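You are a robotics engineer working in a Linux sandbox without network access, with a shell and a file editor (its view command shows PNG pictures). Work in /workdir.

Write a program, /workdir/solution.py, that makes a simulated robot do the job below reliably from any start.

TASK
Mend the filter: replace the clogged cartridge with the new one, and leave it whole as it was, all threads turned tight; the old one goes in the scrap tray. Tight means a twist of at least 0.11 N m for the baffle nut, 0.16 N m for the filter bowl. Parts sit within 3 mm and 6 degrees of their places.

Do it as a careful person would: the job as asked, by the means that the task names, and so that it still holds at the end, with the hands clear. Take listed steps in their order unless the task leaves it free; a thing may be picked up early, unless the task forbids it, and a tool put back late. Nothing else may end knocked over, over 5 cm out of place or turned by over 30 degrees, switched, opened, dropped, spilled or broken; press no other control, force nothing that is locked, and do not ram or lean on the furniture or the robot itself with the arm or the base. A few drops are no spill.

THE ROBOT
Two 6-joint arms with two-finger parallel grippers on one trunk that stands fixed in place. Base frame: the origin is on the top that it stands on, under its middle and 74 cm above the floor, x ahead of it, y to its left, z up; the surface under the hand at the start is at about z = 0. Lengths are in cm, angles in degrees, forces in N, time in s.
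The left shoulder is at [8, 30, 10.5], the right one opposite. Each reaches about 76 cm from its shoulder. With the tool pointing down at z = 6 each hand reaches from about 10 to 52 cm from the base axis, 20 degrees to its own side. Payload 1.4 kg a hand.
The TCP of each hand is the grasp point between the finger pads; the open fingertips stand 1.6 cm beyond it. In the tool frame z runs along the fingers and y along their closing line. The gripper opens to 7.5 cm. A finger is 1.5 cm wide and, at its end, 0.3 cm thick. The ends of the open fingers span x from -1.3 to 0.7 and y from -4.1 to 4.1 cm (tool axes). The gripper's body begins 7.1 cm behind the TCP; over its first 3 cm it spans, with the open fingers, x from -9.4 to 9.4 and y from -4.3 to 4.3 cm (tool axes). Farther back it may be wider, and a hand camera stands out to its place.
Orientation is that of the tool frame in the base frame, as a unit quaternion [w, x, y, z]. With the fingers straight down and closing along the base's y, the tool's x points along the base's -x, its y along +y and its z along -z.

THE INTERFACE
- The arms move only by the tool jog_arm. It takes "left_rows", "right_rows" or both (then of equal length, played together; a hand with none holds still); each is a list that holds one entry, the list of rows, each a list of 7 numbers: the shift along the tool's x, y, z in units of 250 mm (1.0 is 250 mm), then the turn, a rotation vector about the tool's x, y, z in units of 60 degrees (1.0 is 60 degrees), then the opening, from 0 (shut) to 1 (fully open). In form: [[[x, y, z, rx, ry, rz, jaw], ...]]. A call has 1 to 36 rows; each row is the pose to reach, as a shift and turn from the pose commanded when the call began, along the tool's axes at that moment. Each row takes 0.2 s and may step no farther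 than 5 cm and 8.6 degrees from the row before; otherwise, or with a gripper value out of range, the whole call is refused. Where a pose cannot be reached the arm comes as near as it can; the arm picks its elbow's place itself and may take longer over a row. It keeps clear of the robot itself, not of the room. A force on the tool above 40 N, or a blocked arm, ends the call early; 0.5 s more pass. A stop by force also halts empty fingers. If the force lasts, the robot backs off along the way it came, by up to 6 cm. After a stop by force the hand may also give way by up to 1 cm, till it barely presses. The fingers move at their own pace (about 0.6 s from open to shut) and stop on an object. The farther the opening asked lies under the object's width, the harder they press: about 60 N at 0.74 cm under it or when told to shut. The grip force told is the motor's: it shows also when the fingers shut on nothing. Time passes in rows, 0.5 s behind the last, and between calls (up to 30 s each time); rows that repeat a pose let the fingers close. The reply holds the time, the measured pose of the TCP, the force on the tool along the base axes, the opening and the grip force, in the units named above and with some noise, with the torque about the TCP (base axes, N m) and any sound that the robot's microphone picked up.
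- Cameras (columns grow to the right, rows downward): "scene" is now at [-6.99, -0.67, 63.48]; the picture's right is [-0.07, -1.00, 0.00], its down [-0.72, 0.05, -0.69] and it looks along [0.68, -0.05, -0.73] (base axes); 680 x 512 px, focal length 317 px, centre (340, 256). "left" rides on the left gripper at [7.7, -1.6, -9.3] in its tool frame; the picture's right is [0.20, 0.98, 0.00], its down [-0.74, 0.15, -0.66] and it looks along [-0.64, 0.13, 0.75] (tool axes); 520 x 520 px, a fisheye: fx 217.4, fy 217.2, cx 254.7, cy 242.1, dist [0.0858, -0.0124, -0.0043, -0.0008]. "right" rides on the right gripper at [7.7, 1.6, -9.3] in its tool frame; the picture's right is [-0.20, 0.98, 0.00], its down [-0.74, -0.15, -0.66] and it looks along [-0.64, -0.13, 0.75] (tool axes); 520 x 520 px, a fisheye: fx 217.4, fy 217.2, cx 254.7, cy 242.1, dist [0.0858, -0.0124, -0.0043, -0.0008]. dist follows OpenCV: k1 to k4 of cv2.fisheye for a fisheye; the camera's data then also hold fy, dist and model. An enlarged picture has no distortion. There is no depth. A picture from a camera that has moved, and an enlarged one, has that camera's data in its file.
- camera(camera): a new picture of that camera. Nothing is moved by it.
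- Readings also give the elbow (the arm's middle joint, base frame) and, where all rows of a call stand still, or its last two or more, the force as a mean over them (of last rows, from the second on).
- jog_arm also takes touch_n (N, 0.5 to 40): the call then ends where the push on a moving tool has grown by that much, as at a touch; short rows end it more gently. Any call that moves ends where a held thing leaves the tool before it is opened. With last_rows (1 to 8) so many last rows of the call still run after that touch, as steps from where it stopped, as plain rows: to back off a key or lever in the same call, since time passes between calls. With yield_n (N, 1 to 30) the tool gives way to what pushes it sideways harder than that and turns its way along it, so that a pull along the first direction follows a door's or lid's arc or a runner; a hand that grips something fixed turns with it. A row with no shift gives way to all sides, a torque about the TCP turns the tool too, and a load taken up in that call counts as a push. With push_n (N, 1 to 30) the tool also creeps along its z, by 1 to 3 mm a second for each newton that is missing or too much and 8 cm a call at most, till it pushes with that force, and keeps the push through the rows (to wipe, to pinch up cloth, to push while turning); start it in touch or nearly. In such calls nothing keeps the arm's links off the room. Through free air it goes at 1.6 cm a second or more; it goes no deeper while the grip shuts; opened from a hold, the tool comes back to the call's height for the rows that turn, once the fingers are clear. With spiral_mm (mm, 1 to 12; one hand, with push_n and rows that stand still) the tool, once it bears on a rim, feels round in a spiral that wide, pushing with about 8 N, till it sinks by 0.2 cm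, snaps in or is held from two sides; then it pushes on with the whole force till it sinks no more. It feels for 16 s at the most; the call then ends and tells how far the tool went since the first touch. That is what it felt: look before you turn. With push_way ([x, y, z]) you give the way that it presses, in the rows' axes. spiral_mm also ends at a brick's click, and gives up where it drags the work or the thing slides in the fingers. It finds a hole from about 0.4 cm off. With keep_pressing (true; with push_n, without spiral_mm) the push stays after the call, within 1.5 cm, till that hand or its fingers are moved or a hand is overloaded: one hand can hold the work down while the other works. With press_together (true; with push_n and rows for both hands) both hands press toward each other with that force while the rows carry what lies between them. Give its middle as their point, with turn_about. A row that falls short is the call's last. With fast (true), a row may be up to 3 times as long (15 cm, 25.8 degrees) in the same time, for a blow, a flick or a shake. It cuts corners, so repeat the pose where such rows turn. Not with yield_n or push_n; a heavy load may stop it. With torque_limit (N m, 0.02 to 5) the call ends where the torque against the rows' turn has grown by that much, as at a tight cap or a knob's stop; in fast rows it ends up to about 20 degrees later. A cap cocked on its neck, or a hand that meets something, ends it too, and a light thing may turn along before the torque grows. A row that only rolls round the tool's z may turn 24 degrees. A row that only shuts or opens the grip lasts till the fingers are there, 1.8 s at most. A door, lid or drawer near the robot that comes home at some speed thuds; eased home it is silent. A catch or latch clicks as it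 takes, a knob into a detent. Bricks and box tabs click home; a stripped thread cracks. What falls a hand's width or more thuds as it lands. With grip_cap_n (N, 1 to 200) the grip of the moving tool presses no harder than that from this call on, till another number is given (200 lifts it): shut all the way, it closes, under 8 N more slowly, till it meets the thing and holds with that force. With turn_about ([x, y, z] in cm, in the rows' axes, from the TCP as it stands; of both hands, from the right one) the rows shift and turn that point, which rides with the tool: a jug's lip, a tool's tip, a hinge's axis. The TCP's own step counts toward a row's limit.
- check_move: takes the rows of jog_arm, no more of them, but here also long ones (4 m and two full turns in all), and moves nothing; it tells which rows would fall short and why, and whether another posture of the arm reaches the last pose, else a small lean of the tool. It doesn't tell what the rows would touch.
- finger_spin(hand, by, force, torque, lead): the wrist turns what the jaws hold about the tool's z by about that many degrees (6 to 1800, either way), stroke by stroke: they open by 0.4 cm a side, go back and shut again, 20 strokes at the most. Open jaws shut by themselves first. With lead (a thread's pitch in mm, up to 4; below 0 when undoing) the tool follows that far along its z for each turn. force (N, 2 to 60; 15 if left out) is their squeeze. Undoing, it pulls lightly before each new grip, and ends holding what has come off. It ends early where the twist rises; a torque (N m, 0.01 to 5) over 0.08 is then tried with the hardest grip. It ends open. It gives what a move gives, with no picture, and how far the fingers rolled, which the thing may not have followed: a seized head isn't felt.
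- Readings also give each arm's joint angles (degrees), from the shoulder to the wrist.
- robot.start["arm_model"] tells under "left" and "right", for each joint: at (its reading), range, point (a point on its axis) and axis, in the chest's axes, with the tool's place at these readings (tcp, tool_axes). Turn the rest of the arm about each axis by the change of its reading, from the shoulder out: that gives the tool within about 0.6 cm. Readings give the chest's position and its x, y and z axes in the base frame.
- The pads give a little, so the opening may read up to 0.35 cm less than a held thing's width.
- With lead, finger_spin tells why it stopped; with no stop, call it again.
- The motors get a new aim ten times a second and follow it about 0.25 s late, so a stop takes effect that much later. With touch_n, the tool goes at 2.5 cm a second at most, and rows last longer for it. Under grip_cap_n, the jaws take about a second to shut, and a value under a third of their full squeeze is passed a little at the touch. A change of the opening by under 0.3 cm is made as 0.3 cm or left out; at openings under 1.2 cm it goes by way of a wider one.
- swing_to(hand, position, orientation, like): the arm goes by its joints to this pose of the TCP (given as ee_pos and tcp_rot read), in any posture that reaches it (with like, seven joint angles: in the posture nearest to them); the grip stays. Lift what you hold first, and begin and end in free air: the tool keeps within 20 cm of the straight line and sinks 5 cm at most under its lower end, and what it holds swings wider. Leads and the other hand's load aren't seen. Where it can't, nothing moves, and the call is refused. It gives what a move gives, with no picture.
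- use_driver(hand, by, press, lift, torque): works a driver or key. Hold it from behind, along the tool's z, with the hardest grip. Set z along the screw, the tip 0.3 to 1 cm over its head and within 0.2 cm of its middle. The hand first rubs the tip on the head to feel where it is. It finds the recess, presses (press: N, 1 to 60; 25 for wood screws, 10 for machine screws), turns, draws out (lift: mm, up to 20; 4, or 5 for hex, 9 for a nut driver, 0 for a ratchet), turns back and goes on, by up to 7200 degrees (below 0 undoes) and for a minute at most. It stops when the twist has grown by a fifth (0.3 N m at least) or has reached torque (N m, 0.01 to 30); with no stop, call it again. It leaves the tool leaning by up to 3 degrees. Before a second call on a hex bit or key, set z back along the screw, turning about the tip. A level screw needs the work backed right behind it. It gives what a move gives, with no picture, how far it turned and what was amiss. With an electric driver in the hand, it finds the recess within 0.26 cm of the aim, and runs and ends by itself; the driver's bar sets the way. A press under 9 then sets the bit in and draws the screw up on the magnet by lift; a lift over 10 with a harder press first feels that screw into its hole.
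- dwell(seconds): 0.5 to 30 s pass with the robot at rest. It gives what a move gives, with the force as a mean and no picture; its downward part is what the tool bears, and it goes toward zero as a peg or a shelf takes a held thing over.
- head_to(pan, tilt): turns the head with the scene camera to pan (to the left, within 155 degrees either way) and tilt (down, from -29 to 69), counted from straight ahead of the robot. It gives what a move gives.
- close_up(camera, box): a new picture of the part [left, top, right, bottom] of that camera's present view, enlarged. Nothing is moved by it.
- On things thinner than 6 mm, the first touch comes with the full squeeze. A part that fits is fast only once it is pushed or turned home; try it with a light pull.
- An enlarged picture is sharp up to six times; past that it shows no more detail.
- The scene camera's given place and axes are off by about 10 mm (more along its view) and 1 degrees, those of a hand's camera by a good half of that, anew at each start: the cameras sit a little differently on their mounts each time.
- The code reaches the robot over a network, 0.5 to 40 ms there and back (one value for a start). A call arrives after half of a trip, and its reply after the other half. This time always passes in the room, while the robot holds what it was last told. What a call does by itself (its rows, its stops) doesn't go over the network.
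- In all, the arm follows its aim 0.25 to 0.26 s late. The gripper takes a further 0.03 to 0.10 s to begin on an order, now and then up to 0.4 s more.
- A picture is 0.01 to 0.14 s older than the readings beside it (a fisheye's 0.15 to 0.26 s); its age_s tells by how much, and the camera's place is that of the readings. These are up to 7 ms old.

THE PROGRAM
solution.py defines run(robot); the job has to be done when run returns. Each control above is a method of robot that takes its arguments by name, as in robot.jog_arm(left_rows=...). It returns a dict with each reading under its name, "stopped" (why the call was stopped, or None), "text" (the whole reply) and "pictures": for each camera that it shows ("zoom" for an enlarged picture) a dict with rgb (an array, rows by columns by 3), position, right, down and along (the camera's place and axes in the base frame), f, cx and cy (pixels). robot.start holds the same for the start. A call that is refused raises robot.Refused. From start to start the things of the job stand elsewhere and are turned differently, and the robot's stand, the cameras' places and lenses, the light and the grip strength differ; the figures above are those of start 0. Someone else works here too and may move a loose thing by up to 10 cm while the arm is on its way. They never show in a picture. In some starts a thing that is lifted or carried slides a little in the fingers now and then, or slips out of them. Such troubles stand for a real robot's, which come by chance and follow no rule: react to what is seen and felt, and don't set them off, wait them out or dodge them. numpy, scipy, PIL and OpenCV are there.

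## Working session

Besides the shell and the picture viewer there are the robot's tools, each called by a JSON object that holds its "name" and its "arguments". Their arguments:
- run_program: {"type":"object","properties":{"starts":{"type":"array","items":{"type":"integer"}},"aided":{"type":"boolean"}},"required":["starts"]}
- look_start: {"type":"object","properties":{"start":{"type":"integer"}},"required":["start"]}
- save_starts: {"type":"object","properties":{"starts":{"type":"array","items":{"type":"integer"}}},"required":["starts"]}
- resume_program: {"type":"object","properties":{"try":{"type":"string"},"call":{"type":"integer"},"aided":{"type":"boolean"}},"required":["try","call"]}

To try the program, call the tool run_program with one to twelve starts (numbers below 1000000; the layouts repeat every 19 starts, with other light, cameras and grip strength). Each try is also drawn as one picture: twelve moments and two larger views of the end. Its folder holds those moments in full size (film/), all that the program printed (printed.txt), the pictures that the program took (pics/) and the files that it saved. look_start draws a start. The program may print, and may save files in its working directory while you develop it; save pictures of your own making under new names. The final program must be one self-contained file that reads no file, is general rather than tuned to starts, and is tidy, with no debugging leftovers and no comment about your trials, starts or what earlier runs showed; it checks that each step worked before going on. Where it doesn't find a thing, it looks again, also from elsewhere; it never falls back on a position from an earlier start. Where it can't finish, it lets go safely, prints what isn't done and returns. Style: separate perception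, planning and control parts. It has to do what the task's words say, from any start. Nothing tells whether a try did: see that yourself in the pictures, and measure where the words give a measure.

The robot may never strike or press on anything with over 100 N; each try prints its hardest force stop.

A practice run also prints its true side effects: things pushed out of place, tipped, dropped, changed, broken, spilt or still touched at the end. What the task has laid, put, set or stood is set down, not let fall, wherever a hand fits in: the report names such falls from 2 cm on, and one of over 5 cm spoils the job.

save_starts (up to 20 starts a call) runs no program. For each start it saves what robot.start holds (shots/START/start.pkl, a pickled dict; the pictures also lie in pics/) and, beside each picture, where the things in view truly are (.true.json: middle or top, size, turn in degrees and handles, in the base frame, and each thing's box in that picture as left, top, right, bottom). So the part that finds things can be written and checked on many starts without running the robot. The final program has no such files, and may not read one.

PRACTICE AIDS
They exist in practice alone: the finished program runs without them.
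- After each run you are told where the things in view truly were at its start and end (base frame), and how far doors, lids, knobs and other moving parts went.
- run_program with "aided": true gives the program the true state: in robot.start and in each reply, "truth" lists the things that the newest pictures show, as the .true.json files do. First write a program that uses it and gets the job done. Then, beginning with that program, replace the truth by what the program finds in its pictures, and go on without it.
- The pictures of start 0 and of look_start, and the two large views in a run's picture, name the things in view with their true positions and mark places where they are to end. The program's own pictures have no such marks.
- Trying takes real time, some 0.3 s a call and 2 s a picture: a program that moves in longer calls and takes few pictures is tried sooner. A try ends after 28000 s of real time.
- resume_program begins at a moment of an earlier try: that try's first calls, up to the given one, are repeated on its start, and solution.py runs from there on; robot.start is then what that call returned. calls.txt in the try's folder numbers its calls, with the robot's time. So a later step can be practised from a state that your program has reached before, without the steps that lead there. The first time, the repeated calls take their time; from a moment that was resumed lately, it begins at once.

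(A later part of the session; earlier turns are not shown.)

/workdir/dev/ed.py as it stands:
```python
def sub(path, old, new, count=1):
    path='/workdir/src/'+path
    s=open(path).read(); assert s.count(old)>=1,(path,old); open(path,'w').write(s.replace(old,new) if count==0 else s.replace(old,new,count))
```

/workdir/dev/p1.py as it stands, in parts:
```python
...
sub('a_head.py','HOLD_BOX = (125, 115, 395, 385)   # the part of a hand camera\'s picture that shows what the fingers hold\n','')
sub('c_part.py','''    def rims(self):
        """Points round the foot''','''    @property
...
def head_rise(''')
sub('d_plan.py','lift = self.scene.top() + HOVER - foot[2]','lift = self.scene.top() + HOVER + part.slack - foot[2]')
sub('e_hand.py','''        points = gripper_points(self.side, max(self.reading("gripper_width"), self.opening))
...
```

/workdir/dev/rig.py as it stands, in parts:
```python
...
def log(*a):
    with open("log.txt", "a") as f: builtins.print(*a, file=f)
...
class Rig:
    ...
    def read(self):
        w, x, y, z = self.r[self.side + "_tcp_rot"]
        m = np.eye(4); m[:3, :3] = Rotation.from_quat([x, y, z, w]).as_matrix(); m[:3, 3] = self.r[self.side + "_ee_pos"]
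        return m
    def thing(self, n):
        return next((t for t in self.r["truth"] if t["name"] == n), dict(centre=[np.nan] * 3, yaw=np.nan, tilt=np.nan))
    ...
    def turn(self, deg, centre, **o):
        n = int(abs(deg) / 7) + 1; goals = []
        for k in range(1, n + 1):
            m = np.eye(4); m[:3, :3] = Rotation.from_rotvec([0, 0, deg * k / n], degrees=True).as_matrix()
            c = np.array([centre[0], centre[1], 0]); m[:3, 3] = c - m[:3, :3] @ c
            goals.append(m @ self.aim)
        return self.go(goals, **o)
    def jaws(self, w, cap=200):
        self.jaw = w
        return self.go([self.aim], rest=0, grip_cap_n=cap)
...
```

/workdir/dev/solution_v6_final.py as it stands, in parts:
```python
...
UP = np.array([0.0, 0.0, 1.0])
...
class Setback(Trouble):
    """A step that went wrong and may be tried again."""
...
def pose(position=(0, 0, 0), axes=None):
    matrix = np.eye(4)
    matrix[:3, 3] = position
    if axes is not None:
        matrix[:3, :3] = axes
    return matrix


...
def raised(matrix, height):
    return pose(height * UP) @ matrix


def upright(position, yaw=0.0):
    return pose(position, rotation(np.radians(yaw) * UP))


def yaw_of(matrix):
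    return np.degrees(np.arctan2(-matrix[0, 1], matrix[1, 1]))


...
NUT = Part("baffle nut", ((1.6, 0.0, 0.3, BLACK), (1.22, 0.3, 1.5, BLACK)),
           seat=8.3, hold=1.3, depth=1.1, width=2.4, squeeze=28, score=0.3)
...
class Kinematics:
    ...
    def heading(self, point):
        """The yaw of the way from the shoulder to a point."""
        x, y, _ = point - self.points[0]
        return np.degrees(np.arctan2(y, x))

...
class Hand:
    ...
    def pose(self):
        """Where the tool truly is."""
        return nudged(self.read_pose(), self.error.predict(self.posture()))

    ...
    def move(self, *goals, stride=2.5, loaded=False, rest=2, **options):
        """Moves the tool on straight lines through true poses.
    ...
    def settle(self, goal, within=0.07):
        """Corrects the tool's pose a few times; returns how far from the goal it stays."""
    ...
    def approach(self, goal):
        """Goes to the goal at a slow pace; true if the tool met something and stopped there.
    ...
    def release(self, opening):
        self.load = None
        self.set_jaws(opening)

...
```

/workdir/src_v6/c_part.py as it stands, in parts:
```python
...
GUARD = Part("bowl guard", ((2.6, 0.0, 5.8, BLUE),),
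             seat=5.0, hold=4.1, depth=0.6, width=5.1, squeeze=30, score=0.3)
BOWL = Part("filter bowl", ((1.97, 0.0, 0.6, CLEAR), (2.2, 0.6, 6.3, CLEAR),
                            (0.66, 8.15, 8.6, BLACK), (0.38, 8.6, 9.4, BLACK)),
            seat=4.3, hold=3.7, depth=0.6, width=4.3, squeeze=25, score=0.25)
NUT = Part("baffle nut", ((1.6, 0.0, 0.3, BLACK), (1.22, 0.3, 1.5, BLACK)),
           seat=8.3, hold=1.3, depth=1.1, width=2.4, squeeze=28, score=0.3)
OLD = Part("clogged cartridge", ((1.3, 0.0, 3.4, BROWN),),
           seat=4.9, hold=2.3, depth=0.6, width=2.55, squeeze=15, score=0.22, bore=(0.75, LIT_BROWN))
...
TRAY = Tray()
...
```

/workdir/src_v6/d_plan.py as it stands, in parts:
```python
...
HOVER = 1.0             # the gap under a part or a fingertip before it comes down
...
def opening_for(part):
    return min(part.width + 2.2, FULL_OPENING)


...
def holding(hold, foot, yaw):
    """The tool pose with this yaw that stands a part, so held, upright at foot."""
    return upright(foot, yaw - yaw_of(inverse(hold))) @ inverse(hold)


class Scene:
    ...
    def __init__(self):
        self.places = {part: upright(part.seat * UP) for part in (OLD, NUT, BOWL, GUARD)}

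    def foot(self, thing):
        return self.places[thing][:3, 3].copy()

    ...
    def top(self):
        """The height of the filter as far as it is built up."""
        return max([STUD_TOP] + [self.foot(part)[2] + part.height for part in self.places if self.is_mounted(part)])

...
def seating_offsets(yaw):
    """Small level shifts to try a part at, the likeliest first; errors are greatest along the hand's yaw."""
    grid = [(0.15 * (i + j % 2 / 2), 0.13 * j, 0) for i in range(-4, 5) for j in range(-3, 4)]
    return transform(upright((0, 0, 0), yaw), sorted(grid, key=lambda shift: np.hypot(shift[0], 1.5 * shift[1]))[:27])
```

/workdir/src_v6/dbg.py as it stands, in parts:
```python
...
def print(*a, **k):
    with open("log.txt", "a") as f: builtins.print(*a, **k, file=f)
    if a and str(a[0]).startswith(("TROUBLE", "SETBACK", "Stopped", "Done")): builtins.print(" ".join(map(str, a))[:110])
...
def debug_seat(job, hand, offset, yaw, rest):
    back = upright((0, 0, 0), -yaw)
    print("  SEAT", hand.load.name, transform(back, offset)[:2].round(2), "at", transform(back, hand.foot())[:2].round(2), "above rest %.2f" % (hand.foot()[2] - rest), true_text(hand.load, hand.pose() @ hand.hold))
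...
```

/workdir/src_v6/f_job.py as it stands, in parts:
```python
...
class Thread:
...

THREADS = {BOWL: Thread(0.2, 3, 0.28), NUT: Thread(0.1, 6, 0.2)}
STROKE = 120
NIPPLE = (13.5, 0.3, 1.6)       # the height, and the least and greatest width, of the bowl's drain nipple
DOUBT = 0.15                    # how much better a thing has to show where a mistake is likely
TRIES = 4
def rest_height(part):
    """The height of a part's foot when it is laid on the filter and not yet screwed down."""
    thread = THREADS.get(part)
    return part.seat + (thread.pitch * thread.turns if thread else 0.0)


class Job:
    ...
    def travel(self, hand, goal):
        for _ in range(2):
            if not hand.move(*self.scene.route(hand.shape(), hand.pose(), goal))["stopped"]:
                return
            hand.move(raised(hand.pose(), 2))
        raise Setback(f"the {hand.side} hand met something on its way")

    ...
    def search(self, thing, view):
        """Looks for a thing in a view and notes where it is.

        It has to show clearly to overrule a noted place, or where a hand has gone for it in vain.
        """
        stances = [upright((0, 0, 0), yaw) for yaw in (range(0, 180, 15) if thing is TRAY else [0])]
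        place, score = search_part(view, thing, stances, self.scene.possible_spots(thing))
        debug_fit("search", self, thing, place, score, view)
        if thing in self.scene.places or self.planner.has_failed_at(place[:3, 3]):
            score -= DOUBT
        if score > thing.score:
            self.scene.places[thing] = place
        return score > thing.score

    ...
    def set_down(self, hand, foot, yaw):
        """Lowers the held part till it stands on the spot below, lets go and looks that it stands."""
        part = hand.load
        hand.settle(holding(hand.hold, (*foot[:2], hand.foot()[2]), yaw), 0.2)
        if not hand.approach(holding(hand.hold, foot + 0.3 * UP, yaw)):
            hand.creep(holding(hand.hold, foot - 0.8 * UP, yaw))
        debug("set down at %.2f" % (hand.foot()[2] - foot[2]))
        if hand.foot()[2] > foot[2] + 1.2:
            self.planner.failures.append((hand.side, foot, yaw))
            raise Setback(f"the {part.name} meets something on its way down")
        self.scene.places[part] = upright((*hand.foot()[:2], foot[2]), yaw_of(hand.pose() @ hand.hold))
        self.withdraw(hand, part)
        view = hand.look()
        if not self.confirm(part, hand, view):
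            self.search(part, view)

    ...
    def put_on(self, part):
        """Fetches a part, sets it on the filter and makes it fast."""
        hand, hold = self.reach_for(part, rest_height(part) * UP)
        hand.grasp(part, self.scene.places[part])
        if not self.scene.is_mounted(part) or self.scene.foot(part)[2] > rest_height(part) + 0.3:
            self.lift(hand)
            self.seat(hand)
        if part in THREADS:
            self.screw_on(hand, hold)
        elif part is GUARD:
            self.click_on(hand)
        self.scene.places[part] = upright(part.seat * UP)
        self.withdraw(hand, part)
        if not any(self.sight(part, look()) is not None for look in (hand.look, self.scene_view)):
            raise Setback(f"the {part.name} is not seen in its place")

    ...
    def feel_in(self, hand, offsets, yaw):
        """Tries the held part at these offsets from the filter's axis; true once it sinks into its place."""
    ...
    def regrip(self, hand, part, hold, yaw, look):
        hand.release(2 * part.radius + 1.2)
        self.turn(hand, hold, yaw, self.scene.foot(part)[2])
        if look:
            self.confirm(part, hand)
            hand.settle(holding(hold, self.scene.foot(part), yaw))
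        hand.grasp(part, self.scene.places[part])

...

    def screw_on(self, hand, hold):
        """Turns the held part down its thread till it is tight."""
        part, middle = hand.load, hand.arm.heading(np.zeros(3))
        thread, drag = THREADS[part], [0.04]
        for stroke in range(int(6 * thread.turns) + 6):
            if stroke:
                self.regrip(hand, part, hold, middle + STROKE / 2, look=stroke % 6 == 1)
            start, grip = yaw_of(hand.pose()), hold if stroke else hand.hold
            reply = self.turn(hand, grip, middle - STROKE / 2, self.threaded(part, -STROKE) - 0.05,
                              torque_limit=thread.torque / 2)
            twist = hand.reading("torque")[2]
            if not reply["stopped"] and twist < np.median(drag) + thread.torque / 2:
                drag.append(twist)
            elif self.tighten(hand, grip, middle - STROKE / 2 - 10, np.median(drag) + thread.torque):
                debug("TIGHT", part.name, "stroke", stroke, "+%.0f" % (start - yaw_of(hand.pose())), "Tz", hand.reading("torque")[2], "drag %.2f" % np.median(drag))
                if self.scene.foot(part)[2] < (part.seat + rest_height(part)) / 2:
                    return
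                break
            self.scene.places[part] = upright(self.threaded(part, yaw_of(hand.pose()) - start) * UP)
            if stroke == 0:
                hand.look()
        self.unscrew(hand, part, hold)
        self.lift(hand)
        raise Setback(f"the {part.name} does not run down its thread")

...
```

```bash
cd /workdir; cp dev/solution_v6_final.py solution.py; cat > dev/t63.py <<'P'
import re,sys,glob,numpy as np
rows=[]
f=sys.argv[1]
for l in open(f):
    m=re.match(r"(\d+) h (\S+) bowl0 \[(.*?)\] (\S+) bowl1 \[(.*?)\] (\S+) dyaw (\S+) NUT (\S+) .* at (\S+) ",l)
    if m: rows.append((int(m[1]),float(m[2]),*[float(x) for x in m[3].split()],float(m[4]),float(m[7]),float(m[8]),float(m[9]),*[float(x) for x in m[5].split()],float(m[6])))
R=np.array(rows)
np.set_printoptions(precision=2,suppress=True,linewidth=160)
print(len(R),"trial h bx by bz tilt dyaw nut at | end x y z tilt")
print(R[(np.abs(R[:,6])>=4)|(np.abs(R[:,7])>1)|(np.abs(R[:,11]-4.4)>0.11)|(R[:,12]>0)])
off=np.hypot(R[:,2],R[:,3])
for lo,hi in ((0,0.05),(0.05,0.15),(0.15,0.25),(0.25,1)):
    s=(off>=lo)&(off<hi)
    if s.any(): print("off",lo,hi,s.sum(),np.abs(R[s,6]).mean().round(2),(np.abs(R[s,6])>=4).mean().round(2))
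for z in np.unique(R[:,4]):
    s=R[:,4]==z; print("fall %.1f"%(z-4.4),s.sum(),np.abs(R[s,6]).mean().round(2),(np.abs(R[s,6])>=4).sum())
print(R[::4,8].astype(int))
P
python3 dev/t63.py $(ls -d runs/* | tail -1)/log.txt; grep -c heard $(ls -d runs/* | tail -1)/log.txt
```

```text
50 trial h bx by bz tilt dyaw nut at | end x y z tilt
[[   6.      0.97    0.     -0.2     5.4     1.     94.     -4.    151.      0.      0.      4.4     0.  ]
 [  10.      1.37    0.     -0.2     5.8     1.      4.      0.    151.      0.      0.      4.4     0.  ]
 [  11.      0.97   -0.2     0.1     5.4     0.      4.      1.    151.      0.      0.      4.4     0.  ]
 [  13.      1.22   -0.1     0.2     5.8     1.    -70.      1.    152.      0.      0.      4.4     0.  ]
 [  15.      1.37   -0.2     0.      5.7     1.     12.      0.    152.      0.      0.      4.4     0.  ]
 [  18.      1.25    0.1     0.      5.7     0.   -121.      1.    152.      0.      0.      4.4     0.  ]
 [  21.      1.08    0.      0.      4.5     1.      2.      1.    153.      0.9     0.      4.4    12.  ]
 [  22.      1.14    1.4    -0.5     5.4    13.    -12.      1.    153.      1.1     0.      4.3    15.  ]
 [  23.      1.3     1.     -0.4     5.8    11.      0.      0.    153.      1.2    -0.3     4.4    11.  ]
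 [  24.      1.34    1.2    -0.4     5.7    13.      8.      0.    153.      1.2     0.      4.3    15.  ]
 [  25.      1.19    0.9    -0.4     5.7    11.     -5.      1.    154.      1.     -0.1     4.3     8.  ]
 [  26.      1.12    1.5    -0.8     5.9    22.     -7.      0.    154.      1.2     0.      4.3    15.  ]
 [  27.      1.16    1.     -0.3     5.6    11.      2.      0.    154.      1.2     0.      4.3    16.  ]
 [  28.      1.41    1.     -0.4     5.9    11.      3.      0.    154.      1.1    -0.1     4.3     9.  ]
 [  29.      0.99    1.2    -0.5     5.5    19.     -2.      1.    154.      1.2    -0.1     4.3    10.  ]
 [  30.      1.25    1.9    -0.9     6.6    26.     -4.      0.    154.      1.3     0.      4.3    16.  ]
 [  31.      1.38    1.2    -0.2     6.     12.      2.      0.    154.      1.2     0.      4.3    15.  ]
 [  32.      1.41    1.1    -0.2     5.9    13.     -1.      1.    154.      1.1    -0.1     4.3    15.  ]
 [  33.      1.36    1.1    -0.4     5.9    13.      2.      0.    154.      1.2    -0.1     4.4    12.  ]
 [  34.      1.27    0.8    -0.3     5.8    10.      4.      0.    154.      1.1     0.      4.3    15.  ]
 [  35.      1.32    1.     -0.4     5.8    12.      0.      1.    154.      1.1     0.      4.3    15.  ]
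 [  36.      1.19    1.3    -0.4     5.6    14.    -10.      0.    154.      1.1     0.      4.3     9.  ]
 [  37.      1.26    1.5    -0.6     5.9    18.      9.      0.    154.      1.2     0.      4.3    10.  ]
 [  38.      1.18    1.8    -0.8     6.2    26.      1.      0.    154.      1.     -0.1     4.3    10.  ]
 [  39.      1.22    1.3    -0.4     5.7    18.    -16.      9.    163.      1.2     0.      4.3    16.  ]
 [  40.      1.36    1.2    -0.3     5.9    12.     -6.     10.    174.      1.2     0.      4.3    15.  ]
 [  41.      1.28    0.8    -0.4     4.4    11.      2.      0.    174.      1.1    -1.      4.2    19.  ]
 [  42.      0.93    1.1    -0.8     4.3    17.     -2.     -1.    173.      1.     -0.9     4.2    18.  ]
 [  43.      1.08    0.7    -0.6     4.4    13.      0.      0.    173.      0.7    -0.8     4.4    13.  ]
 [  44.      1.28    0.8    -0.8     4.3    13.      1.      1.    174.      0.8    -0.8     4.3    15.  ]
 [  45.      1.19    0.8    -0.7     4.3    14.     -4.      1.    173.      1.     -0.9     4.2    18.  ]
 [  46.      0.95    1.1    -0.8     4.3    17.     -2.     -1.    173.      1.     -0.9     4.2    18.  ]
 [  47.      1.22    1.     -0.9     4.3    18.     -1.      1.    174.      1.     -1.      4.2    18.  ]
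 [  48.      1.29    1.1    -0.7     4.3    17.    -10.      0.    174.      1.     -1.      4.2    18.  ]
 [  49.      1.24    1.     -0.8     4.3    17.      4.      0.    173.      1.1    -0.9     4.2    19.  ]]
off 0 0.05 4 0.5 0.0
off 0.05 0.15 9 13.67 0.11
off 0.15 0.25 8 23.25 0.62
off 0.25 1 5 2.2 0.4
fall -0.1 7 3.43 3
fall 0.0 3 0.67 0
fall 0.1 2 1.0 0
fall 0.8 1 0.0 0
fall 0.9 1 0.0 0
fall 1.0 7 16.0 3
fall 1.1 2 1.5 0
fall 1.2 3 4.0 1
fall 1.3 6 27.0 5
fall 1.4 6 13.0 3
fall 1.5 8 3.62 3
fall 1.6 2 1.0 0
fall 1.8 1 1.0 0
fall 2.2 1 4.0 1
[155 155 152 151 152 152 153 154 154 154 174 174 174]
0
```

```bash
cd /workdir; cat > dev/x7.py <<'P'
def run(robot):
    g = Rig(robot)
    c = np.array([34.16, 13.81])
    def rec(tag):
        log(tag, "Tz %.2f" % g.r["left_torque"][2], "nut", g.thing("baffle nut")["yaw"], "head", g.thing("filter head")["yaw"], "board", g.thing("filter service board")["yaw"], "cart", g.thing("cartridge")["yaw"], "w", g.r["left_gripper_width"], [l for l in g.r["text"].split("\n") if "heard" in l or "stopped" in l])
    rec("start")
    g.aim = g.read(); g.turn(1, c); rec("eased")
    g.jaws(0, 200); rec("hard grip")
    for k in range(9):
        g.turn(1.5, c); rec("ccw")
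    for k in range(45):
        g.turn(-1.5, c); rec("cw")
        if "crack" in g.r["text"] or g.r["left_torque"][2] > 1.3: break
P
cat dev/rig.py dev/x7.py > solution.py
```

```text
(no output)
```

{"name": "resume_program", "arguments": {"try": "038_start126", "call": 500, "aided": true}}

```text
start 126: the program ran to its end; ended at 1087 s after 57 calls; force stops 0; side effects: filter baffle is still touched; picture: runs/050_start126/film.png
truly, at the start (base frame, cm): cartridge middle [29.0, 6.7, 2.5], turned -6.0 degrees; baffle nut middle [34.0, 14.0, 9.0], turned -90.0 degrees; filter bowl middle [34.0, 14.0, 9.0], turned -90.0 degrees; bowl guard middle [34.0, 14.0, 7.9], turned -90.0 degrees; clogged cartridge middle [34.0, 14.0, 6.6], turned -90.0 degrees; scrap tray top [38.5, -3.5, 1.2], turned -90.0 degrees; yellow cloth middle [26.6, -33.0, 1.7], its own corners [[36.7, -30.4, 0.8], [34.6, -38.5, 0.1], [21.4, -36.5, 0.1], [21.7, -22.9, 0.1]], 29% lying open; filter head middle [34.0, 14.0, 5.2], turned -90.0 degrees; filter service board middle [34.0, 14.0, 1.0], turned -90.0 degrees; filter leaflet middle [59.9, 19.2, 13.3], turned -96.0 degrees; scrap tray middle [38.5, -3.5, 2.2], turned -90.0 degrees; grey t-shirt middle [30.7, 61.7, 4.4], its own corners (two of the hem, then the upper outer ends) [[31.6, 52.3, 0.4], [28.8, 62.7, 0.2], [43.6, 53.6, 1.2], [24.8, 54.8, 0.1]], the middle of its top edge [34.0, 72.7, 0.4], 12% lying open
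truly, at the end (base frame, cm): cartridge middle [34.0, 14.0, 6.6], turned 48.0 degrees; baffle nut middle [34.0, 14.0, 9.1], turned 39.0 degrees; filter bowl middle [40.5, 35.0, 5.5], turned 127.0 degrees; bowl guard middle [33.5, 28.0, 3.7], turned -62.0 degrees; clogged cartridge middle [39.4, -3.5, 2.9], turned -63.0 degrees; scrap tray top [38.5, -3.5, 1.2], turned -90.0 degrees; filter head middle [34.0, 14.0, 5.2], turned -91.0 degrees; filter service board middle [34.0, 14.0, 1.0], turned -90.0 degrees; scrap tray middle [38.5, -3.5, 2.2], turned -90.0 degrees; yellow cloth middle [26.6, -33.0, 1.7], its own corners [[36.7, -30.4, 0.8], [34.6, -38.5, 0.1], [21.4, -36.5, 0.1], [21.7, -22.9, 0.1]], 29% lying open; filter leaflet middle [59.9, 19.2, 13.3], turned -96.0 degrees
```

```bash
cd /workdir; cp dev/solution_v6_final.py solution.py; cat $(ls -d runs/* | tail -1)/log.txt | sed 's/\.0 / /g; s/ \[\]//'
```

```text
start Tz 0.27 nut 64 head -91 board -90 cart 49 w 2.34
eased Tz 0.14 nut 64 head -91 board -90 cart 49 w 2.34
hard grip Tz 0.13 nut 64 head -91 board -90 cart 49 w 2.31
ccw Tz 0.00 nut 64 head -91 board -90 cart 49 w 2.31
ccw Tz -0.10 nut 65 head -90 board -90 cart 50 w 2.31
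ccw Tz -0.09 nut 66 head -89 board -90 cart 51 w 2.31
ccw Tz -0.24 nut 67 head -89 board -90 cart 51 w 2.31
ccw Tz -0.21 nut 68 head -89 board -90 cart 51 w 2.31
ccw Tz -0.15 nut 70 head -89 board -90 cart 51 w 2.31
ccw Tz -0.17 nut 71 head -89 board -90 cart 51 w 2.31
ccw Tz -0.13 nut 73 head -89 board -90 cart 51 w 2.31
ccw Tz -0.11 nut 75 head -89 board -90 cart 51 w 2.31
cw Tz 0.00 nut 75 head -89 board -90 cart 51 w 2.31
cw Tz 0.05 nut 74 head -90 board -90 cart 50 w 2.31
cw Tz 0.08 nut 72 head -91 board -90 cart 49 w 2.31
cw Tz 0.09 nut 71 head -91 board -90 cart 49 w 2.31
cw Tz 0.14 nut 69 head -91 board -90 cart 49 w 2.31
cw Tz 0.18 nut 68 head -91 board -90 cart 49 w 2.31
cw Tz 0.20 nut 67 head -91 board -90 cart 49 w 2.31
cw Tz 0.23 nut 66 head -91 board -90 cart 49 w 2.31
cw Tz 0.23 nut 64 head -91 board -90 cart 49 w 2.31
cw Tz 0.30 nut 63 head -91 board -90 cart 49 w 2.31
cw Tz 0.31 nut 62 head -91 board -90 cart 49 w 2.31
cw Tz 0.30 nut 60 head -91 board -90 cart 49 w 2.31
cw Tz 0.38 nut 59 head -91 board -90 cart 49 w 2.31
cw Tz 0.38 nut 58 head -91 board -90 cart 49 w 2.31
cw Tz 0.42 nut 57 head -91 board -90 cart 49 w 2.31
cw Tz 0.41 nut 55 head -91 board -90 cart 49 w 2.31
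cw Tz 0.45 nut 54 head -91 board -90 cart 49 w 2.31
cw Tz 0.52 nut 52 head -91 board -90 cart 49 w 2.31
cw Tz 0.51 nut 51 head -91 board -90 cart 49 w 2.31
cw Tz 0.53 nut 50 head -91 board -90 cart 49 w 2.31
cw Tz 0.52 nut 49 head -91 board -90 cart 49 w 2.31
cw Tz 0.57 nut 48 head -91 board -90 cart 49 w 2.31
cw Tz 0.60 nut 47 head -91 board -90 cart 49 w 2.31
cw Tz 0.61 nut 46 head -91 board -90 cart 49 w 2.31
cw Tz 0.70 nut 45 head -91 board -90 cart 49 w 2.31
cw Tz 0.67 nut 44 head -91 board -90 cart 49 w 2.34
cw Tz 0.65 nut 43 head -91 board -90 cart 49 w 2.34
cw Tz 0.69 nut 41 head -91 board -90 cart 49 w 2.34
cw Tz 0.76 nut 41 head -91 board -90 cart 49 w 2.34
cw Tz 0.70 nut 41 head -91 board -90 cart 49 w 2.34
cw Tz 0.59 nut 40 head -91 board -90 cart 49 w 2.34
cw Tz 0.63 nut 40 head -91 board -90 cart 49 w 2.38
cw Tz 0.58 nut 40 head -91 board -90 cart 48 w 2.38
cw Tz 0.56 nut 40 head -91 board -90 cart 48 w 2.38
cw Tz 0.49 nut 40 head -91 board -90 cart 48 w 2.38
cw Tz 0.43 nut 40 head -91 board -90 cart 48 w 2.38
cw Tz 0.41 nut 40 head -91 board -90 cart 48 w 2.38
cw Tz 0.37 nut 40 head -91 board -90 cart 48 w 2.38
cw Tz 0.32 nut 39 head -91 board -90 cart 48 w 2.38
cw Tz 0.34 nut 39 head -91 board -90 cart 48 w 2.34
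cw Tz 0.26 nut 39 head -91 board -90 cart 48 w 2.34
cw Tz 0.25 nut 39 head -91 board -90 cart 48 w 2.34
cw Tz 0.25 nut 39 head -91 board -90 cart 48 w 2.34
cw Tz 0.24 nut 39 head -91 board -90 cart 48 w 2.31
cw Tz 0.32 nut 39 head -91 board -90 cart 48 w 2.31
```

```bash
cd /workdir; sed -e 's/g.thing("baffle nut")\["yaw"\], "head"/g.thing("baffle nut")["yaw"], "bowl", g.thing("filter bowl")["yaw"], "head"/; s/, "cart", g.thing("cartridge")\["yaw"\]//; s/g.jaws(0, 200)/g.jaws(0, 45)/; s/range(9)/range(12)/; s/range(45)/range(28)/; s/c = np.array(\[34.16, 13.81\])/c = g.read()[:2, 3]/' dev/x7.py > dev/x8.py; cat dev/rig.py dev/x8.py > solution.py; cat dev/ed.py; grep -n "debug" src/f_job.py | head -40; grep -n "def feel_in" -B22 -A32 src/f_job.py
```

```text
def sub(path, old, new, count=1):
    path='/workdir/src/'+path
    s=open(path).read(); assert s.count(old)>=1,(path,old); open(path,'w').write(s.replace(old,new) if count==0 else s.replace(old,new,count))
116:        debug_fit("search", self, thing, place, score, view)
133:        debug_fit("confirm", self, thing, place, score, view)
176:            debug("PLAN", part.name, side, "lean", lean, "yaw %.0f merit %.2f" % (yaw, merit))
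230:        debug("set down at %.2f" % (hand.foot()[2] - foot[2]))
272:        debug_rise(self, rise)
348:        debug_seat(self, hand, offset, yaw, rest[2])
406:                debug("TIGHT", part.name, "stroke", stroke, "+%.0f" % (start - yaw_of(hand.pose())), "Tz", hand.reading("torque")[2], "drag %.2f" % np.median(drag))
472:        debug("PULL", pull, "heard: pop" in reply["text"])
484:        debug("CLICK", push, "heard: snap" in reply["text"])
502:            debug_trouble(self, "lost " + part.name, "SETBACK")
513:                debug_step(self, step.__name__, part)
516:                debug_trouble(self, setback, "SETBACK")
533:    debug_begin(job)
542:        debug_trouble(job, trouble, "TROUBLE")
548:    debug_step(job, "end", None)
305-        self.scene.places[part] = upright(part.seat * UP)
306-        self.withdraw(hand, part)
307-        if not any(self.sight(part, look()) is not None for look in (hand.look, self.scene_view)):
308-            raise Setback(f"the {part.name} is not seen in its place")
309-
310-    def seat(self, hand):
311-        """Carries the held part over the filter and lowers it into its place."""
312-        part, yaw = hand.load, hand.arm.heading(np.zeros(3))
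313-        if part is GUARD:
314-            yaw = np.clip(yaw_of(inverse(hand.hold)), yaw - STROKE / 2, yaw + STROKE / 2)
315-        over = (self.scene.top() + HOVER) * UP
316-        self.travel(hand, holding(hand.hold, over + part.slack * UP, yaw))
317-        hand.check_hold()
318-        for count in (3, 7, 27):
319-            hand.move(holding(hand.hold, over, yaw), stride=1.0)
320-            if hand.check_hold() > part.slack / 2:
321-                raise Setback(f"the {part.name} has slid to the fingertips")
322-            if self.feel_in(hand, seating_offsets(yaw)[:count], yaw):
323-                self.scene.places[part] = upright(rest_height(part) * UP)
324-                return
325-        raise Setback(f"the {part.name} does not go on")
326-
327:    def feel_in(self, hand, offsets, yaw):
328-        """Tries the held part at these offsets from the filter's axis; true once it sinks into its place."""
329-        low_enough = 0.45
330-        if hand.load is NUT:    # it sinks so little that the stud's top is felt first, for comparison
331-            low_enough = self.touch_down(hand, 0.5 * hand.pose()[:3, 1] * (1, 1, 0), yaw) - 0.3
332-            hand.move(raised(hand.pose(), 0.5), stride=0.3)
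333-        for offset in offsets:
334-            height = self.touch_down(hand, offset, yaw)
335-            if height < low_enough:
336-                return True
337-            if height < 1.5:
338-                low_enough = max(low_enough, height - 0.4)
339-            hand.move(raised(hand.pose(), 0.5), stride=0.3)
340-        return False
341-
342-    def touch_down(self, hand, offset, yaw):
343-        """Lowers the held part over the filter till it bears; returns how far above its place it then is."""
344-        rest = offset + rest_height(hand.load) * UP
345-        hand.settle(holding(hand.hold, offset + hand.foot()[2] * UP, yaw), 0.05)
346-        if hand.foot()[2] < rest[2] + 1.3 or not hand.approach(holding(hand.hold, rest + 1.1 * UP, yaw)):
347-            hand.creep(holding(hand.hold, rest - 0.8 * UP, yaw))
348-        debug_seat(self, hand, offset, yaw, rest[2])
349-        return hand.foot()[2] - rest[2]
350-
351-    # ---- threads
352-
353-    def turn(self, hand, hold, yaw, foot, **options):
354-        """Turns the tool about the filter's axis to a yaw, while the part's foot goes to a height."""
355-        start = np.array([yaw_of(hand.pose()), (hand.pose() @ hold)[2, 3]])
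356-        steps = np.linspace(start, (yaw, foot), int(abs(yaw - start[0]) / 7) + 2)[1:]
357-        return hand.move(*[holding(hold, z * UP, angle) for angle, z in steps], **options)
358-
359-    def regrip(self, hand, part, hold, yaw, look):
```

{"name": "resume_program", "arguments": {"try": "038_start126", "call": 586, "aided": true}}

```text
start 126: the program ran to its end; ended at 1254 s after 43 calls; force stops 0; side effects: filter bowl is still touched; picture: runs/051_start126/film.png
truly, at the start (base frame, cm): cartridge middle [29.0, 6.7, 2.5], turned -6.0 degrees; baffle nut middle [34.0, 14.0, 9.0], turned -90.0 degrees; filter bowl middle [34.0, 14.0, 9.0], turned -90.0 degrees; bowl guard middle [34.0, 14.0, 7.9], turned -90.0 degrees; clogged cartridge middle [34.0, 14.0, 6.6], turned -90.0 degrees; scrap tray top [38.5, -3.5, 1.2], turned -90.0 degrees; yellow cloth middle [26.6, -33.0, 1.7], its own corners [[36.7, -30.4, 0.8], [34.6, -38.5, 0.1], [21.4, -36.5, 0.1], [21.7, -22.9, 0.1]], 29% lying open; filter head middle [34.0, 14.0, 5.2], turned -90.0 degrees; filter service board middle [34.0, 14.0, 1.0], turned -90.0 degrees; filter leaflet middle [59.9, 19.2, 13.3], turned -96.0 degrees; scrap tray middle [38.5, -3.5, 2.2], turned -90.0 degrees; grey t-shirt middle [30.7, 61.7, 4.4], its own corners (two of the hem, then the upper outer ends) [[31.6, 52.3, 0.4], [28.8, 62.7, 0.2], [43.6, 53.6, 1.2], [24.8, 54.8, 0.1]], the middle of its top edge [34.0, 72.7, 0.4], 12% lying open
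truly, at the end (base frame, cm): cartridge middle [34.1, 14.1, 6.6], turned 52.0 degrees; baffle nut middle [34.0, 14.1, 9.1], turned 91.0 degrees; filter bowl middle [34.0, 14.1, 9.0], turned 84.0 degrees; bowl guard middle [33.5, 28.0, 3.7], turned -62.0 degrees; clogged cartridge middle [39.4, -3.5, 2.9], turned -63.0 degrees; scrap tray top [38.5, -3.5, 1.2], turned -90.0 degrees; filter head middle [34.0, 14.0, 5.2], turned -91.0 degrees; filter service board middle [34.0, 14.0, 1.0], turned -90.0 degrees; scrap tray middle [38.5, -3.5, 2.2], turned -90.0 degrees; yellow cloth middle [26.6, -33.0, 1.7], its own corners [[36.7, -30.4, 0.8], [34.6, -38.5, 0.1], [21.4, -36.5, 0.1], [21.7, -22.9, 0.1]], 29% lying open; filter leaflet middle [59.9, 19.2, 13.3], turned -96.0 degrees
```

```bash
cd /workdir; cp dev/solution_v6_final.py solution.py; cat $(ls -d runs/* | tail -1)/log.txt | sed 's/\.0 / /g; s/ \[\]//; s/ board -90//'
```

```text
start Tz 0.28 nut 91 bowl 86 head -91 w 4.32
eased Tz 0.19 nut 91 bowl 86 head -91 w 4.32
hard grip Tz 0.15 nut 91 bowl 86 head -91 w 4.29
ccw Tz -0.05 nut 91 bowl 86 head -91 w 4.29
ccw Tz -0.08 nut 92 bowl 87 head -90 w 4.29
ccw Tz -0.26 nut 93 bowl 88 head -89 w 4.29
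ccw Tz -0.28 nut 93 bowl 89 head -89 w 4.29
ccw Tz -0.32 nut 93 bowl 90 head -89 w 4.29
ccw Tz -0.30 nut 93 bowl 92 head -89 w 4.29
ccw Tz -0.30 nut 93 bowl 93 head -89 w 4.29
ccw Tz -0.26 nut 93 bowl 95 head -89 w 4.29
ccw Tz -0.27 nut 93 bowl 96 head -89 w 4.29
ccw Tz -0.25 nut 93 bowl 98 head -89 w 4.29
ccw Tz -0.23 nut 93 bowl 99 head -89 w 4.29
ccw Tz -0.23 nut 93 bowl 101 head -89 w 4.29
cw Tz -0.09 nut 93 bowl 101 head -89 w 4.29
cw Tz 0.00 nut 92 bowl 100 head -90 w 4.29
cw Tz 0.14 nut 91 bowl 99 head -91 w 4.29
cw Tz 0.14 nut 91 bowl 98 head -91 w 4.29
cw Tz 0.23 nut 91 bowl 96 head -91 w 4.29
cw Tz 0.28 nut 91 bowl 95 head -91 w 4.29
cw Tz 0.26 nut 91 bowl 93 head -91 w 4.29
cw Tz 0.25 nut 91 bowl 92 head -91 w 4.29
cw Tz 0.26 nut 91 bowl 91 head -91 w 4.29
cw Tz 0.30 nut 91 bowl 90 head -91 w 4.29
cw Tz 0.32 nut 91 bowl 88 head -91 w 4.29
cw Tz 0.29 nut 91 bowl 86 head -91 w 4.29
cw Tz 0.30 nut 91 bowl 85 head -91 w 4.29
cw Tz 0.45 nut 91 bowl 84 head -91 w 4.29
cw Tz 0.61 nut 91 bowl 84 head -91 w 4.29
cw Tz 0.72 nut 91 bowl 84 head -91 w 4.29
cw Tz 0.60 nut 91 bowl 84 head -91 w 4.29
cw Tz 0.50 nut 91 bowl 84 head -91 w 4.26
cw Tz 0.47 nut 91 bowl 84 head -91 w 4.26
cw Tz 0.42 nut 91 bowl 84 head -91 w 4.22
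cw Tz 0.27 nut 91 bowl 84 head -91 w 4.19
cw Tz 0.42 nut 91 bowl 84 head -91 w 4.19
cw Tz 0.54 nut 91 bowl 84 head -91 w 4.19
cw Tz 0.69 nut 91 bowl 84 head -91 w 4.19
cw Tz 0.79 nut 91 bowl 84 head -91 w 4.16
cw Tz 0.87 nut 91 bowl 84 head -91 w 4.16
cw Tz 1.06 nut 91 bowl 84 head -91 w 4.16
cw Tz 1.15 nut 91 bowl 84 head -91 w 4.19
```

```bash
cd /workdir/dev; diff -rq ../src ../src_v6; python3 - <<'P'
from ed import sub
sub("c_part.py", "seat=8.3, hold=1.3, depth=1.1, width=2.4, squeeze=28,", "seat=8.3, hold=1.3, depth=1.1, width=2.4, squeeze=45,")
sub("f_job.py", "NUT: Thread(0.1, 6, 0.2)}", "NUT: Thread(0.1, 6, 0.34)}")
sub("f_job.py", """        over = (self.scene.top() + HOVER) * UP
        self.travel(hand, holding(hand.hold, over + part.slack * UP, yaw))""", """        lower = self.slip_over if part is BOWL else self.feel_in
        over = (self.scene.top() + HOVER) * UP
        self.travel(hand, holding(hand.hold, over + part.slack * UP, yaw))""")
sub("f_job.py", """            if self.feel_in(hand, seating_offsets(yaw)[:count], yaw):
                self.scene.places[part] = upright(rest_height(part) * UP)
                return
        raise Setback(f"the {part.name} does not go on")
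""", """            if lower(hand, seating_offsets(yaw)[:count], yaw):
                self.scene.places[part] = upright(rest_height(part) * UP)
                return
        raise Setback(f"the {part.name} does not go on")

    def slip_over(self, hand, offsets, yaw):
        \"\"\"Tries the bowl at these offsets; once it is round the nut, lets it settle on its thread and returns true.

        A thread that catches the bowl in shut fingers jerks the filter, and that can undo the nut.
        \"\"\"
        for offset in offsets:
            hand.settle(holding(hand.hold, offset + hand.foot()[2] * UP, yaw), 0.05)
            low = holding(hand.hold, offset + (rest_height(BOWL) + SETTLING) * UP, yaw)
            if not hand.approach(low) and hand.settle(low) < 0.3:
                debug_seat(self, hand, offset, yaw, rest_height(BOWL))
                hand.release(opening_for(BOWL))
                return True
            debug_seat(self, hand, offset, yaw, rest_height(BOWL))
            hand.move(raised(hand.pose(), 0.5), stride=0.3)
        return False
""")
sub("f_job.py", """STROKE = 120
""", """STROKE = 120
SETTLING = 0.7                  # the bowl slides down this last bit by its own weight
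""")
sub("f_job.py", "self.screw_on(hand, hold)", "self.screw_on(hand, part, hold)")
sub("f_job.py", """    def screw_on(self, hand, hold):
        \"\"\"Turns the held part down its thread till it is tight.\"\"\"
        part, middle = hand.load, hand.arm.heading(np.zeros(3))
        thread, drag = THREADS[part], [0.04]
        for stroke in range(int(6 * thread.turns) + 6):
            if stroke:
                self.regrip(hand, part, hold, middle + STROKE / 2, look=stroke % 6 == 1)
""", """    def screw_on(self, hand, part, hold):
        \"\"\"Turns a part that is laid on its thread down till it is tight.\"\"\"
        thread, middle, drag = THREADS[part], hand.arm.heading(np.zeros(3)), [0.04]
        if hand.load is None:
            self.regrip(hand, part, hold, middle, look=True)
        for stroke in range(int(6 * thread.turns) + 6):
            if stroke:
                self.regrip(hand, part, hold, middle + STROKE / 2, look=stroke % 6 == 1)
""")
sub("d_plan.py", """for part in (OLD, NUT, BOWL, GUARD)}
""", """for part in (OLD, NUT, BOWL, GUARD)}
        self.yaws = {}          # how each part was turned when it was last set down
""")
sub("f_job.py", """        stances = [upright((0, 0, 0), yaw) for yaw in (range(0, 180, 15) if thing is TRAY else [0])]
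""", """        yaws = range(0, 180, 15) if thing is TRAY else [self.scene.yaws.get(thing, 0)]
        stances = [upright((0, 0, 0), yaw) for yaw in yaws]
""")
sub("f_job.py", """        self.scene.places[part] = upright((*hand.foot()[:2], foot[2]), yaw_of(hand.pose() @ hand.hold))
""", """        self.scene.yaws[part] = yaw_of(hand.pose() @ hand.hold)
        self.scene.places[part] = upright((*hand.foot()[:2], foot[2]), self.scene.yaws[part])
""")
P
cd ..; diff -r src_v6 src | head -90; cat dev/build.sh; grep -n "def tighten" -A12 src/f_job.py
```

```text
diff -r src_v6/c_part.py src/c_part.py
112c112
<            seat=8.3, hold=1.3, depth=1.1, width=2.4, squeeze=28, score=0.3)
---
>            seat=8.3, hold=1.3, depth=1.1, width=2.4, squeeze=45, score=0.3)
diff -r src_v6/d_plan.py src/d_plan.py
46a47
>         self.yaws = {}          # how each part was turned when it was last set down
diff -r src_v6/f_job.py src/f_job.py
13c13
< THREADS = {BOWL: Thread(0.2, 3, 0.28), NUT: Thread(0.1, 6, 0.2)}
---
> THREADS = {BOWL: Thread(0.2, 3, 0.28), NUT: Thread(0.1, 6, 0.34)}
14a15
> SETTLING = 0.7                  # the bowl slides down this last bit by its own weight
114c115,116
<         stances = [upright((0, 0, 0), yaw) for yaw in (range(0, 180, 15) if thing is TRAY else [0])]
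---
>         yaws = range(0, 180, 15) if thing is TRAY else [self.scene.yaws.get(thing, 0)]
>         stances = [upright((0, 0, 0), yaw) for yaw in yaws]
234c236,237
<         self.scene.places[part] = upright((*hand.foot()[:2], foot[2]), yaw_of(hand.pose() @ hand.hold))
---
>         self.scene.yaws[part] = yaw_of(hand.pose() @ hand.hold)
>         self.scene.places[part] = upright((*hand.foot()[:2], foot[2]), self.scene.yaws[part])
302c305
<             self.screw_on(hand, hold)
---
>             self.screw_on(hand, part, hold)
314a318
>         lower = self.slip_over if part is BOWL else self.feel_in
322c326
<             if self.feel_in(hand, seating_offsets(yaw)[:count], yaw):
---
>             if lower(hand, seating_offsets(yaw)[:count], yaw):
326a331,346
>     def slip_over(self, hand, offsets, yaw):
>         """Tries the bowl at these offsets; once it is round the nut, lets it settle on its thread and returns true.
> 
>         A thread that catches the bowl in shut fingers jerks the filter, and that can undo the nut.
>         """
>         for offset in offsets:
>             hand.settle(holding(hand.hold, offset + hand.foot()[2] * UP, yaw), 0.05)
>             low = holding(hand.hold, offset + (rest_height(BOWL) + SETTLING) * UP, yaw)
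>             if not hand.approach(low) and hand.settle(low) < 0.3:
>                 debug_seat(self, hand, offset, yaw, rest_height(BOWL))
>                 hand.release(opening_for(BOWL))
>                 return True
>             debug_seat(self, hand, offset, yaw, rest_height(BOWL))
>             hand.move(raised(hand.pose(), 0.5), stride=0.3)
>         return False
> 
392,395c412,416
<     def screw_on(self, hand, hold):
<         """Turns the held part down its thread till it is tight."""
<         part, middle = hand.load, hand.arm.heading(np.zeros(3))
<         thread, drag = THREADS[part], [0.04]
---
>     def screw_on(self, hand, part, hold):
>         """Turns a part that is laid on its thread down till it is tight."""
>         thread, middle, drag = THREADS[part], hand.arm.heading(np.zeros(3)), [0.04]
>         if hand.load is None:
>             self.regrip(hand, part, hold, middle, look=True)
#!/bin/bash
cd /workdir/src
cat [a-y]_*.py dbg.py "${@/#//workdir/dev/}" > /workdir/solution.py
python3 -m py_compile /workdir/solution.py
439:    def tighten(hand, hold, last_yaw, twist):
440-        """Turns on in small steps till the wrist feels this twist; false if the stroke ends first."""
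441-        foot, yaw = (hand.pose() @ hold)[2, 3], yaw_of(hand.pose())
442-        while yaw > last_yaw:
443-            yaw -= 3 if hand.reading("torque")[2] < twist / 2 else 1
444-            hand.move(holding(hold, foot * UP, yaw), loaded=True)
445-            if hand.reading("torque")[2] > twist:
446-                return True
447-        return False
448-
449-    # ---- the guard's catch
450-
451-    def close_in(self, hand, grip, standoff):
```

```bash
cd /workdir; ls; ls dev; ls src; cat dev/build.sh; cat dev/final.sh; ls runs | tail -20
```

```text
__pycache__
dev
pics
runs
shots
solution.py
src
src_old
src_v1
src_v2
src_v3
src_v4
src_v5
src_v6
start0
Z5.pkl
board.py
build.sh
data.py
ed.py
exp1.py
exp2.py
exp3.py
exp4.py
exp5.py
exp6.py
exp7.py
exp8.py
exp_base.py
exp_drop.py
final.sh
kin.py
logs.py
mont.py
over.sh
p1.py
pick.py
probe.py
probe2.py
rig.py
showlog.py
solution_v6_final.py
sum.sh
t1.py
t10.py
t11.py
t12.py
t13.py
t14.py
t15.py
t16.py
t17.py
t18.py
t19.py
t2.py
t20.py
t3.py
t30.py
t31.py
t4.py
t40.py
t41.py
t42.py
t43.py
t44.py
t45.py
t46.py
t47.py
t48.py
t49.py
t5.py
t50.py
t51.py
t52.py
t53.py
t54.py
t55.py
t56.py
t57.py
t58.py
t6.py
t60.py
t61.py
t62.py
t63.py
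t7.py
t8.py
t9.py
tips.py
vis.py
x1.py
x2.py
x3.py
x4.py
x5.py
x6.py
x7.py
x8.py
a_head.py
b_view.py
c_part.py
d_arm.py
d_plan.py
dbg.py
e_hand.py
f_job.py
#!/bin/bash
cd /workdir/src
cat [a-y]_*.py dbg.py "${@/#//workdir/dev/}" > /workdir/solution.py
python3 -m py_compile /workdir/solution.py
#!/bin/bash
cd /workdir/src
python3 - <<'P'
import glob,re
parts=[re.sub(r'(?m)^\s*debug\w*\(.*\n','',open(f).read().replace('\n\n    debug','\n\n@@    debug')).strip('\n') for f in sorted(glob.glob('[a-y]_*.py'))]
open('/workdir/solution.py','w').write('\n\n\n'.join(parts)+'\n')
P
python3 -m py_compile /workdir/solution.py; grep -n "debug\|@@" /workdir/solution.py
038_start127
038_start128
038_start129
038_start130
038_start131
038_start132
038_start133
039_start126
040_start126
041_start126
042_start126
043_start126
044_start126
045_start126
046_start126
047_start126
048_start126
049_start126
050_start126
051_start126
```

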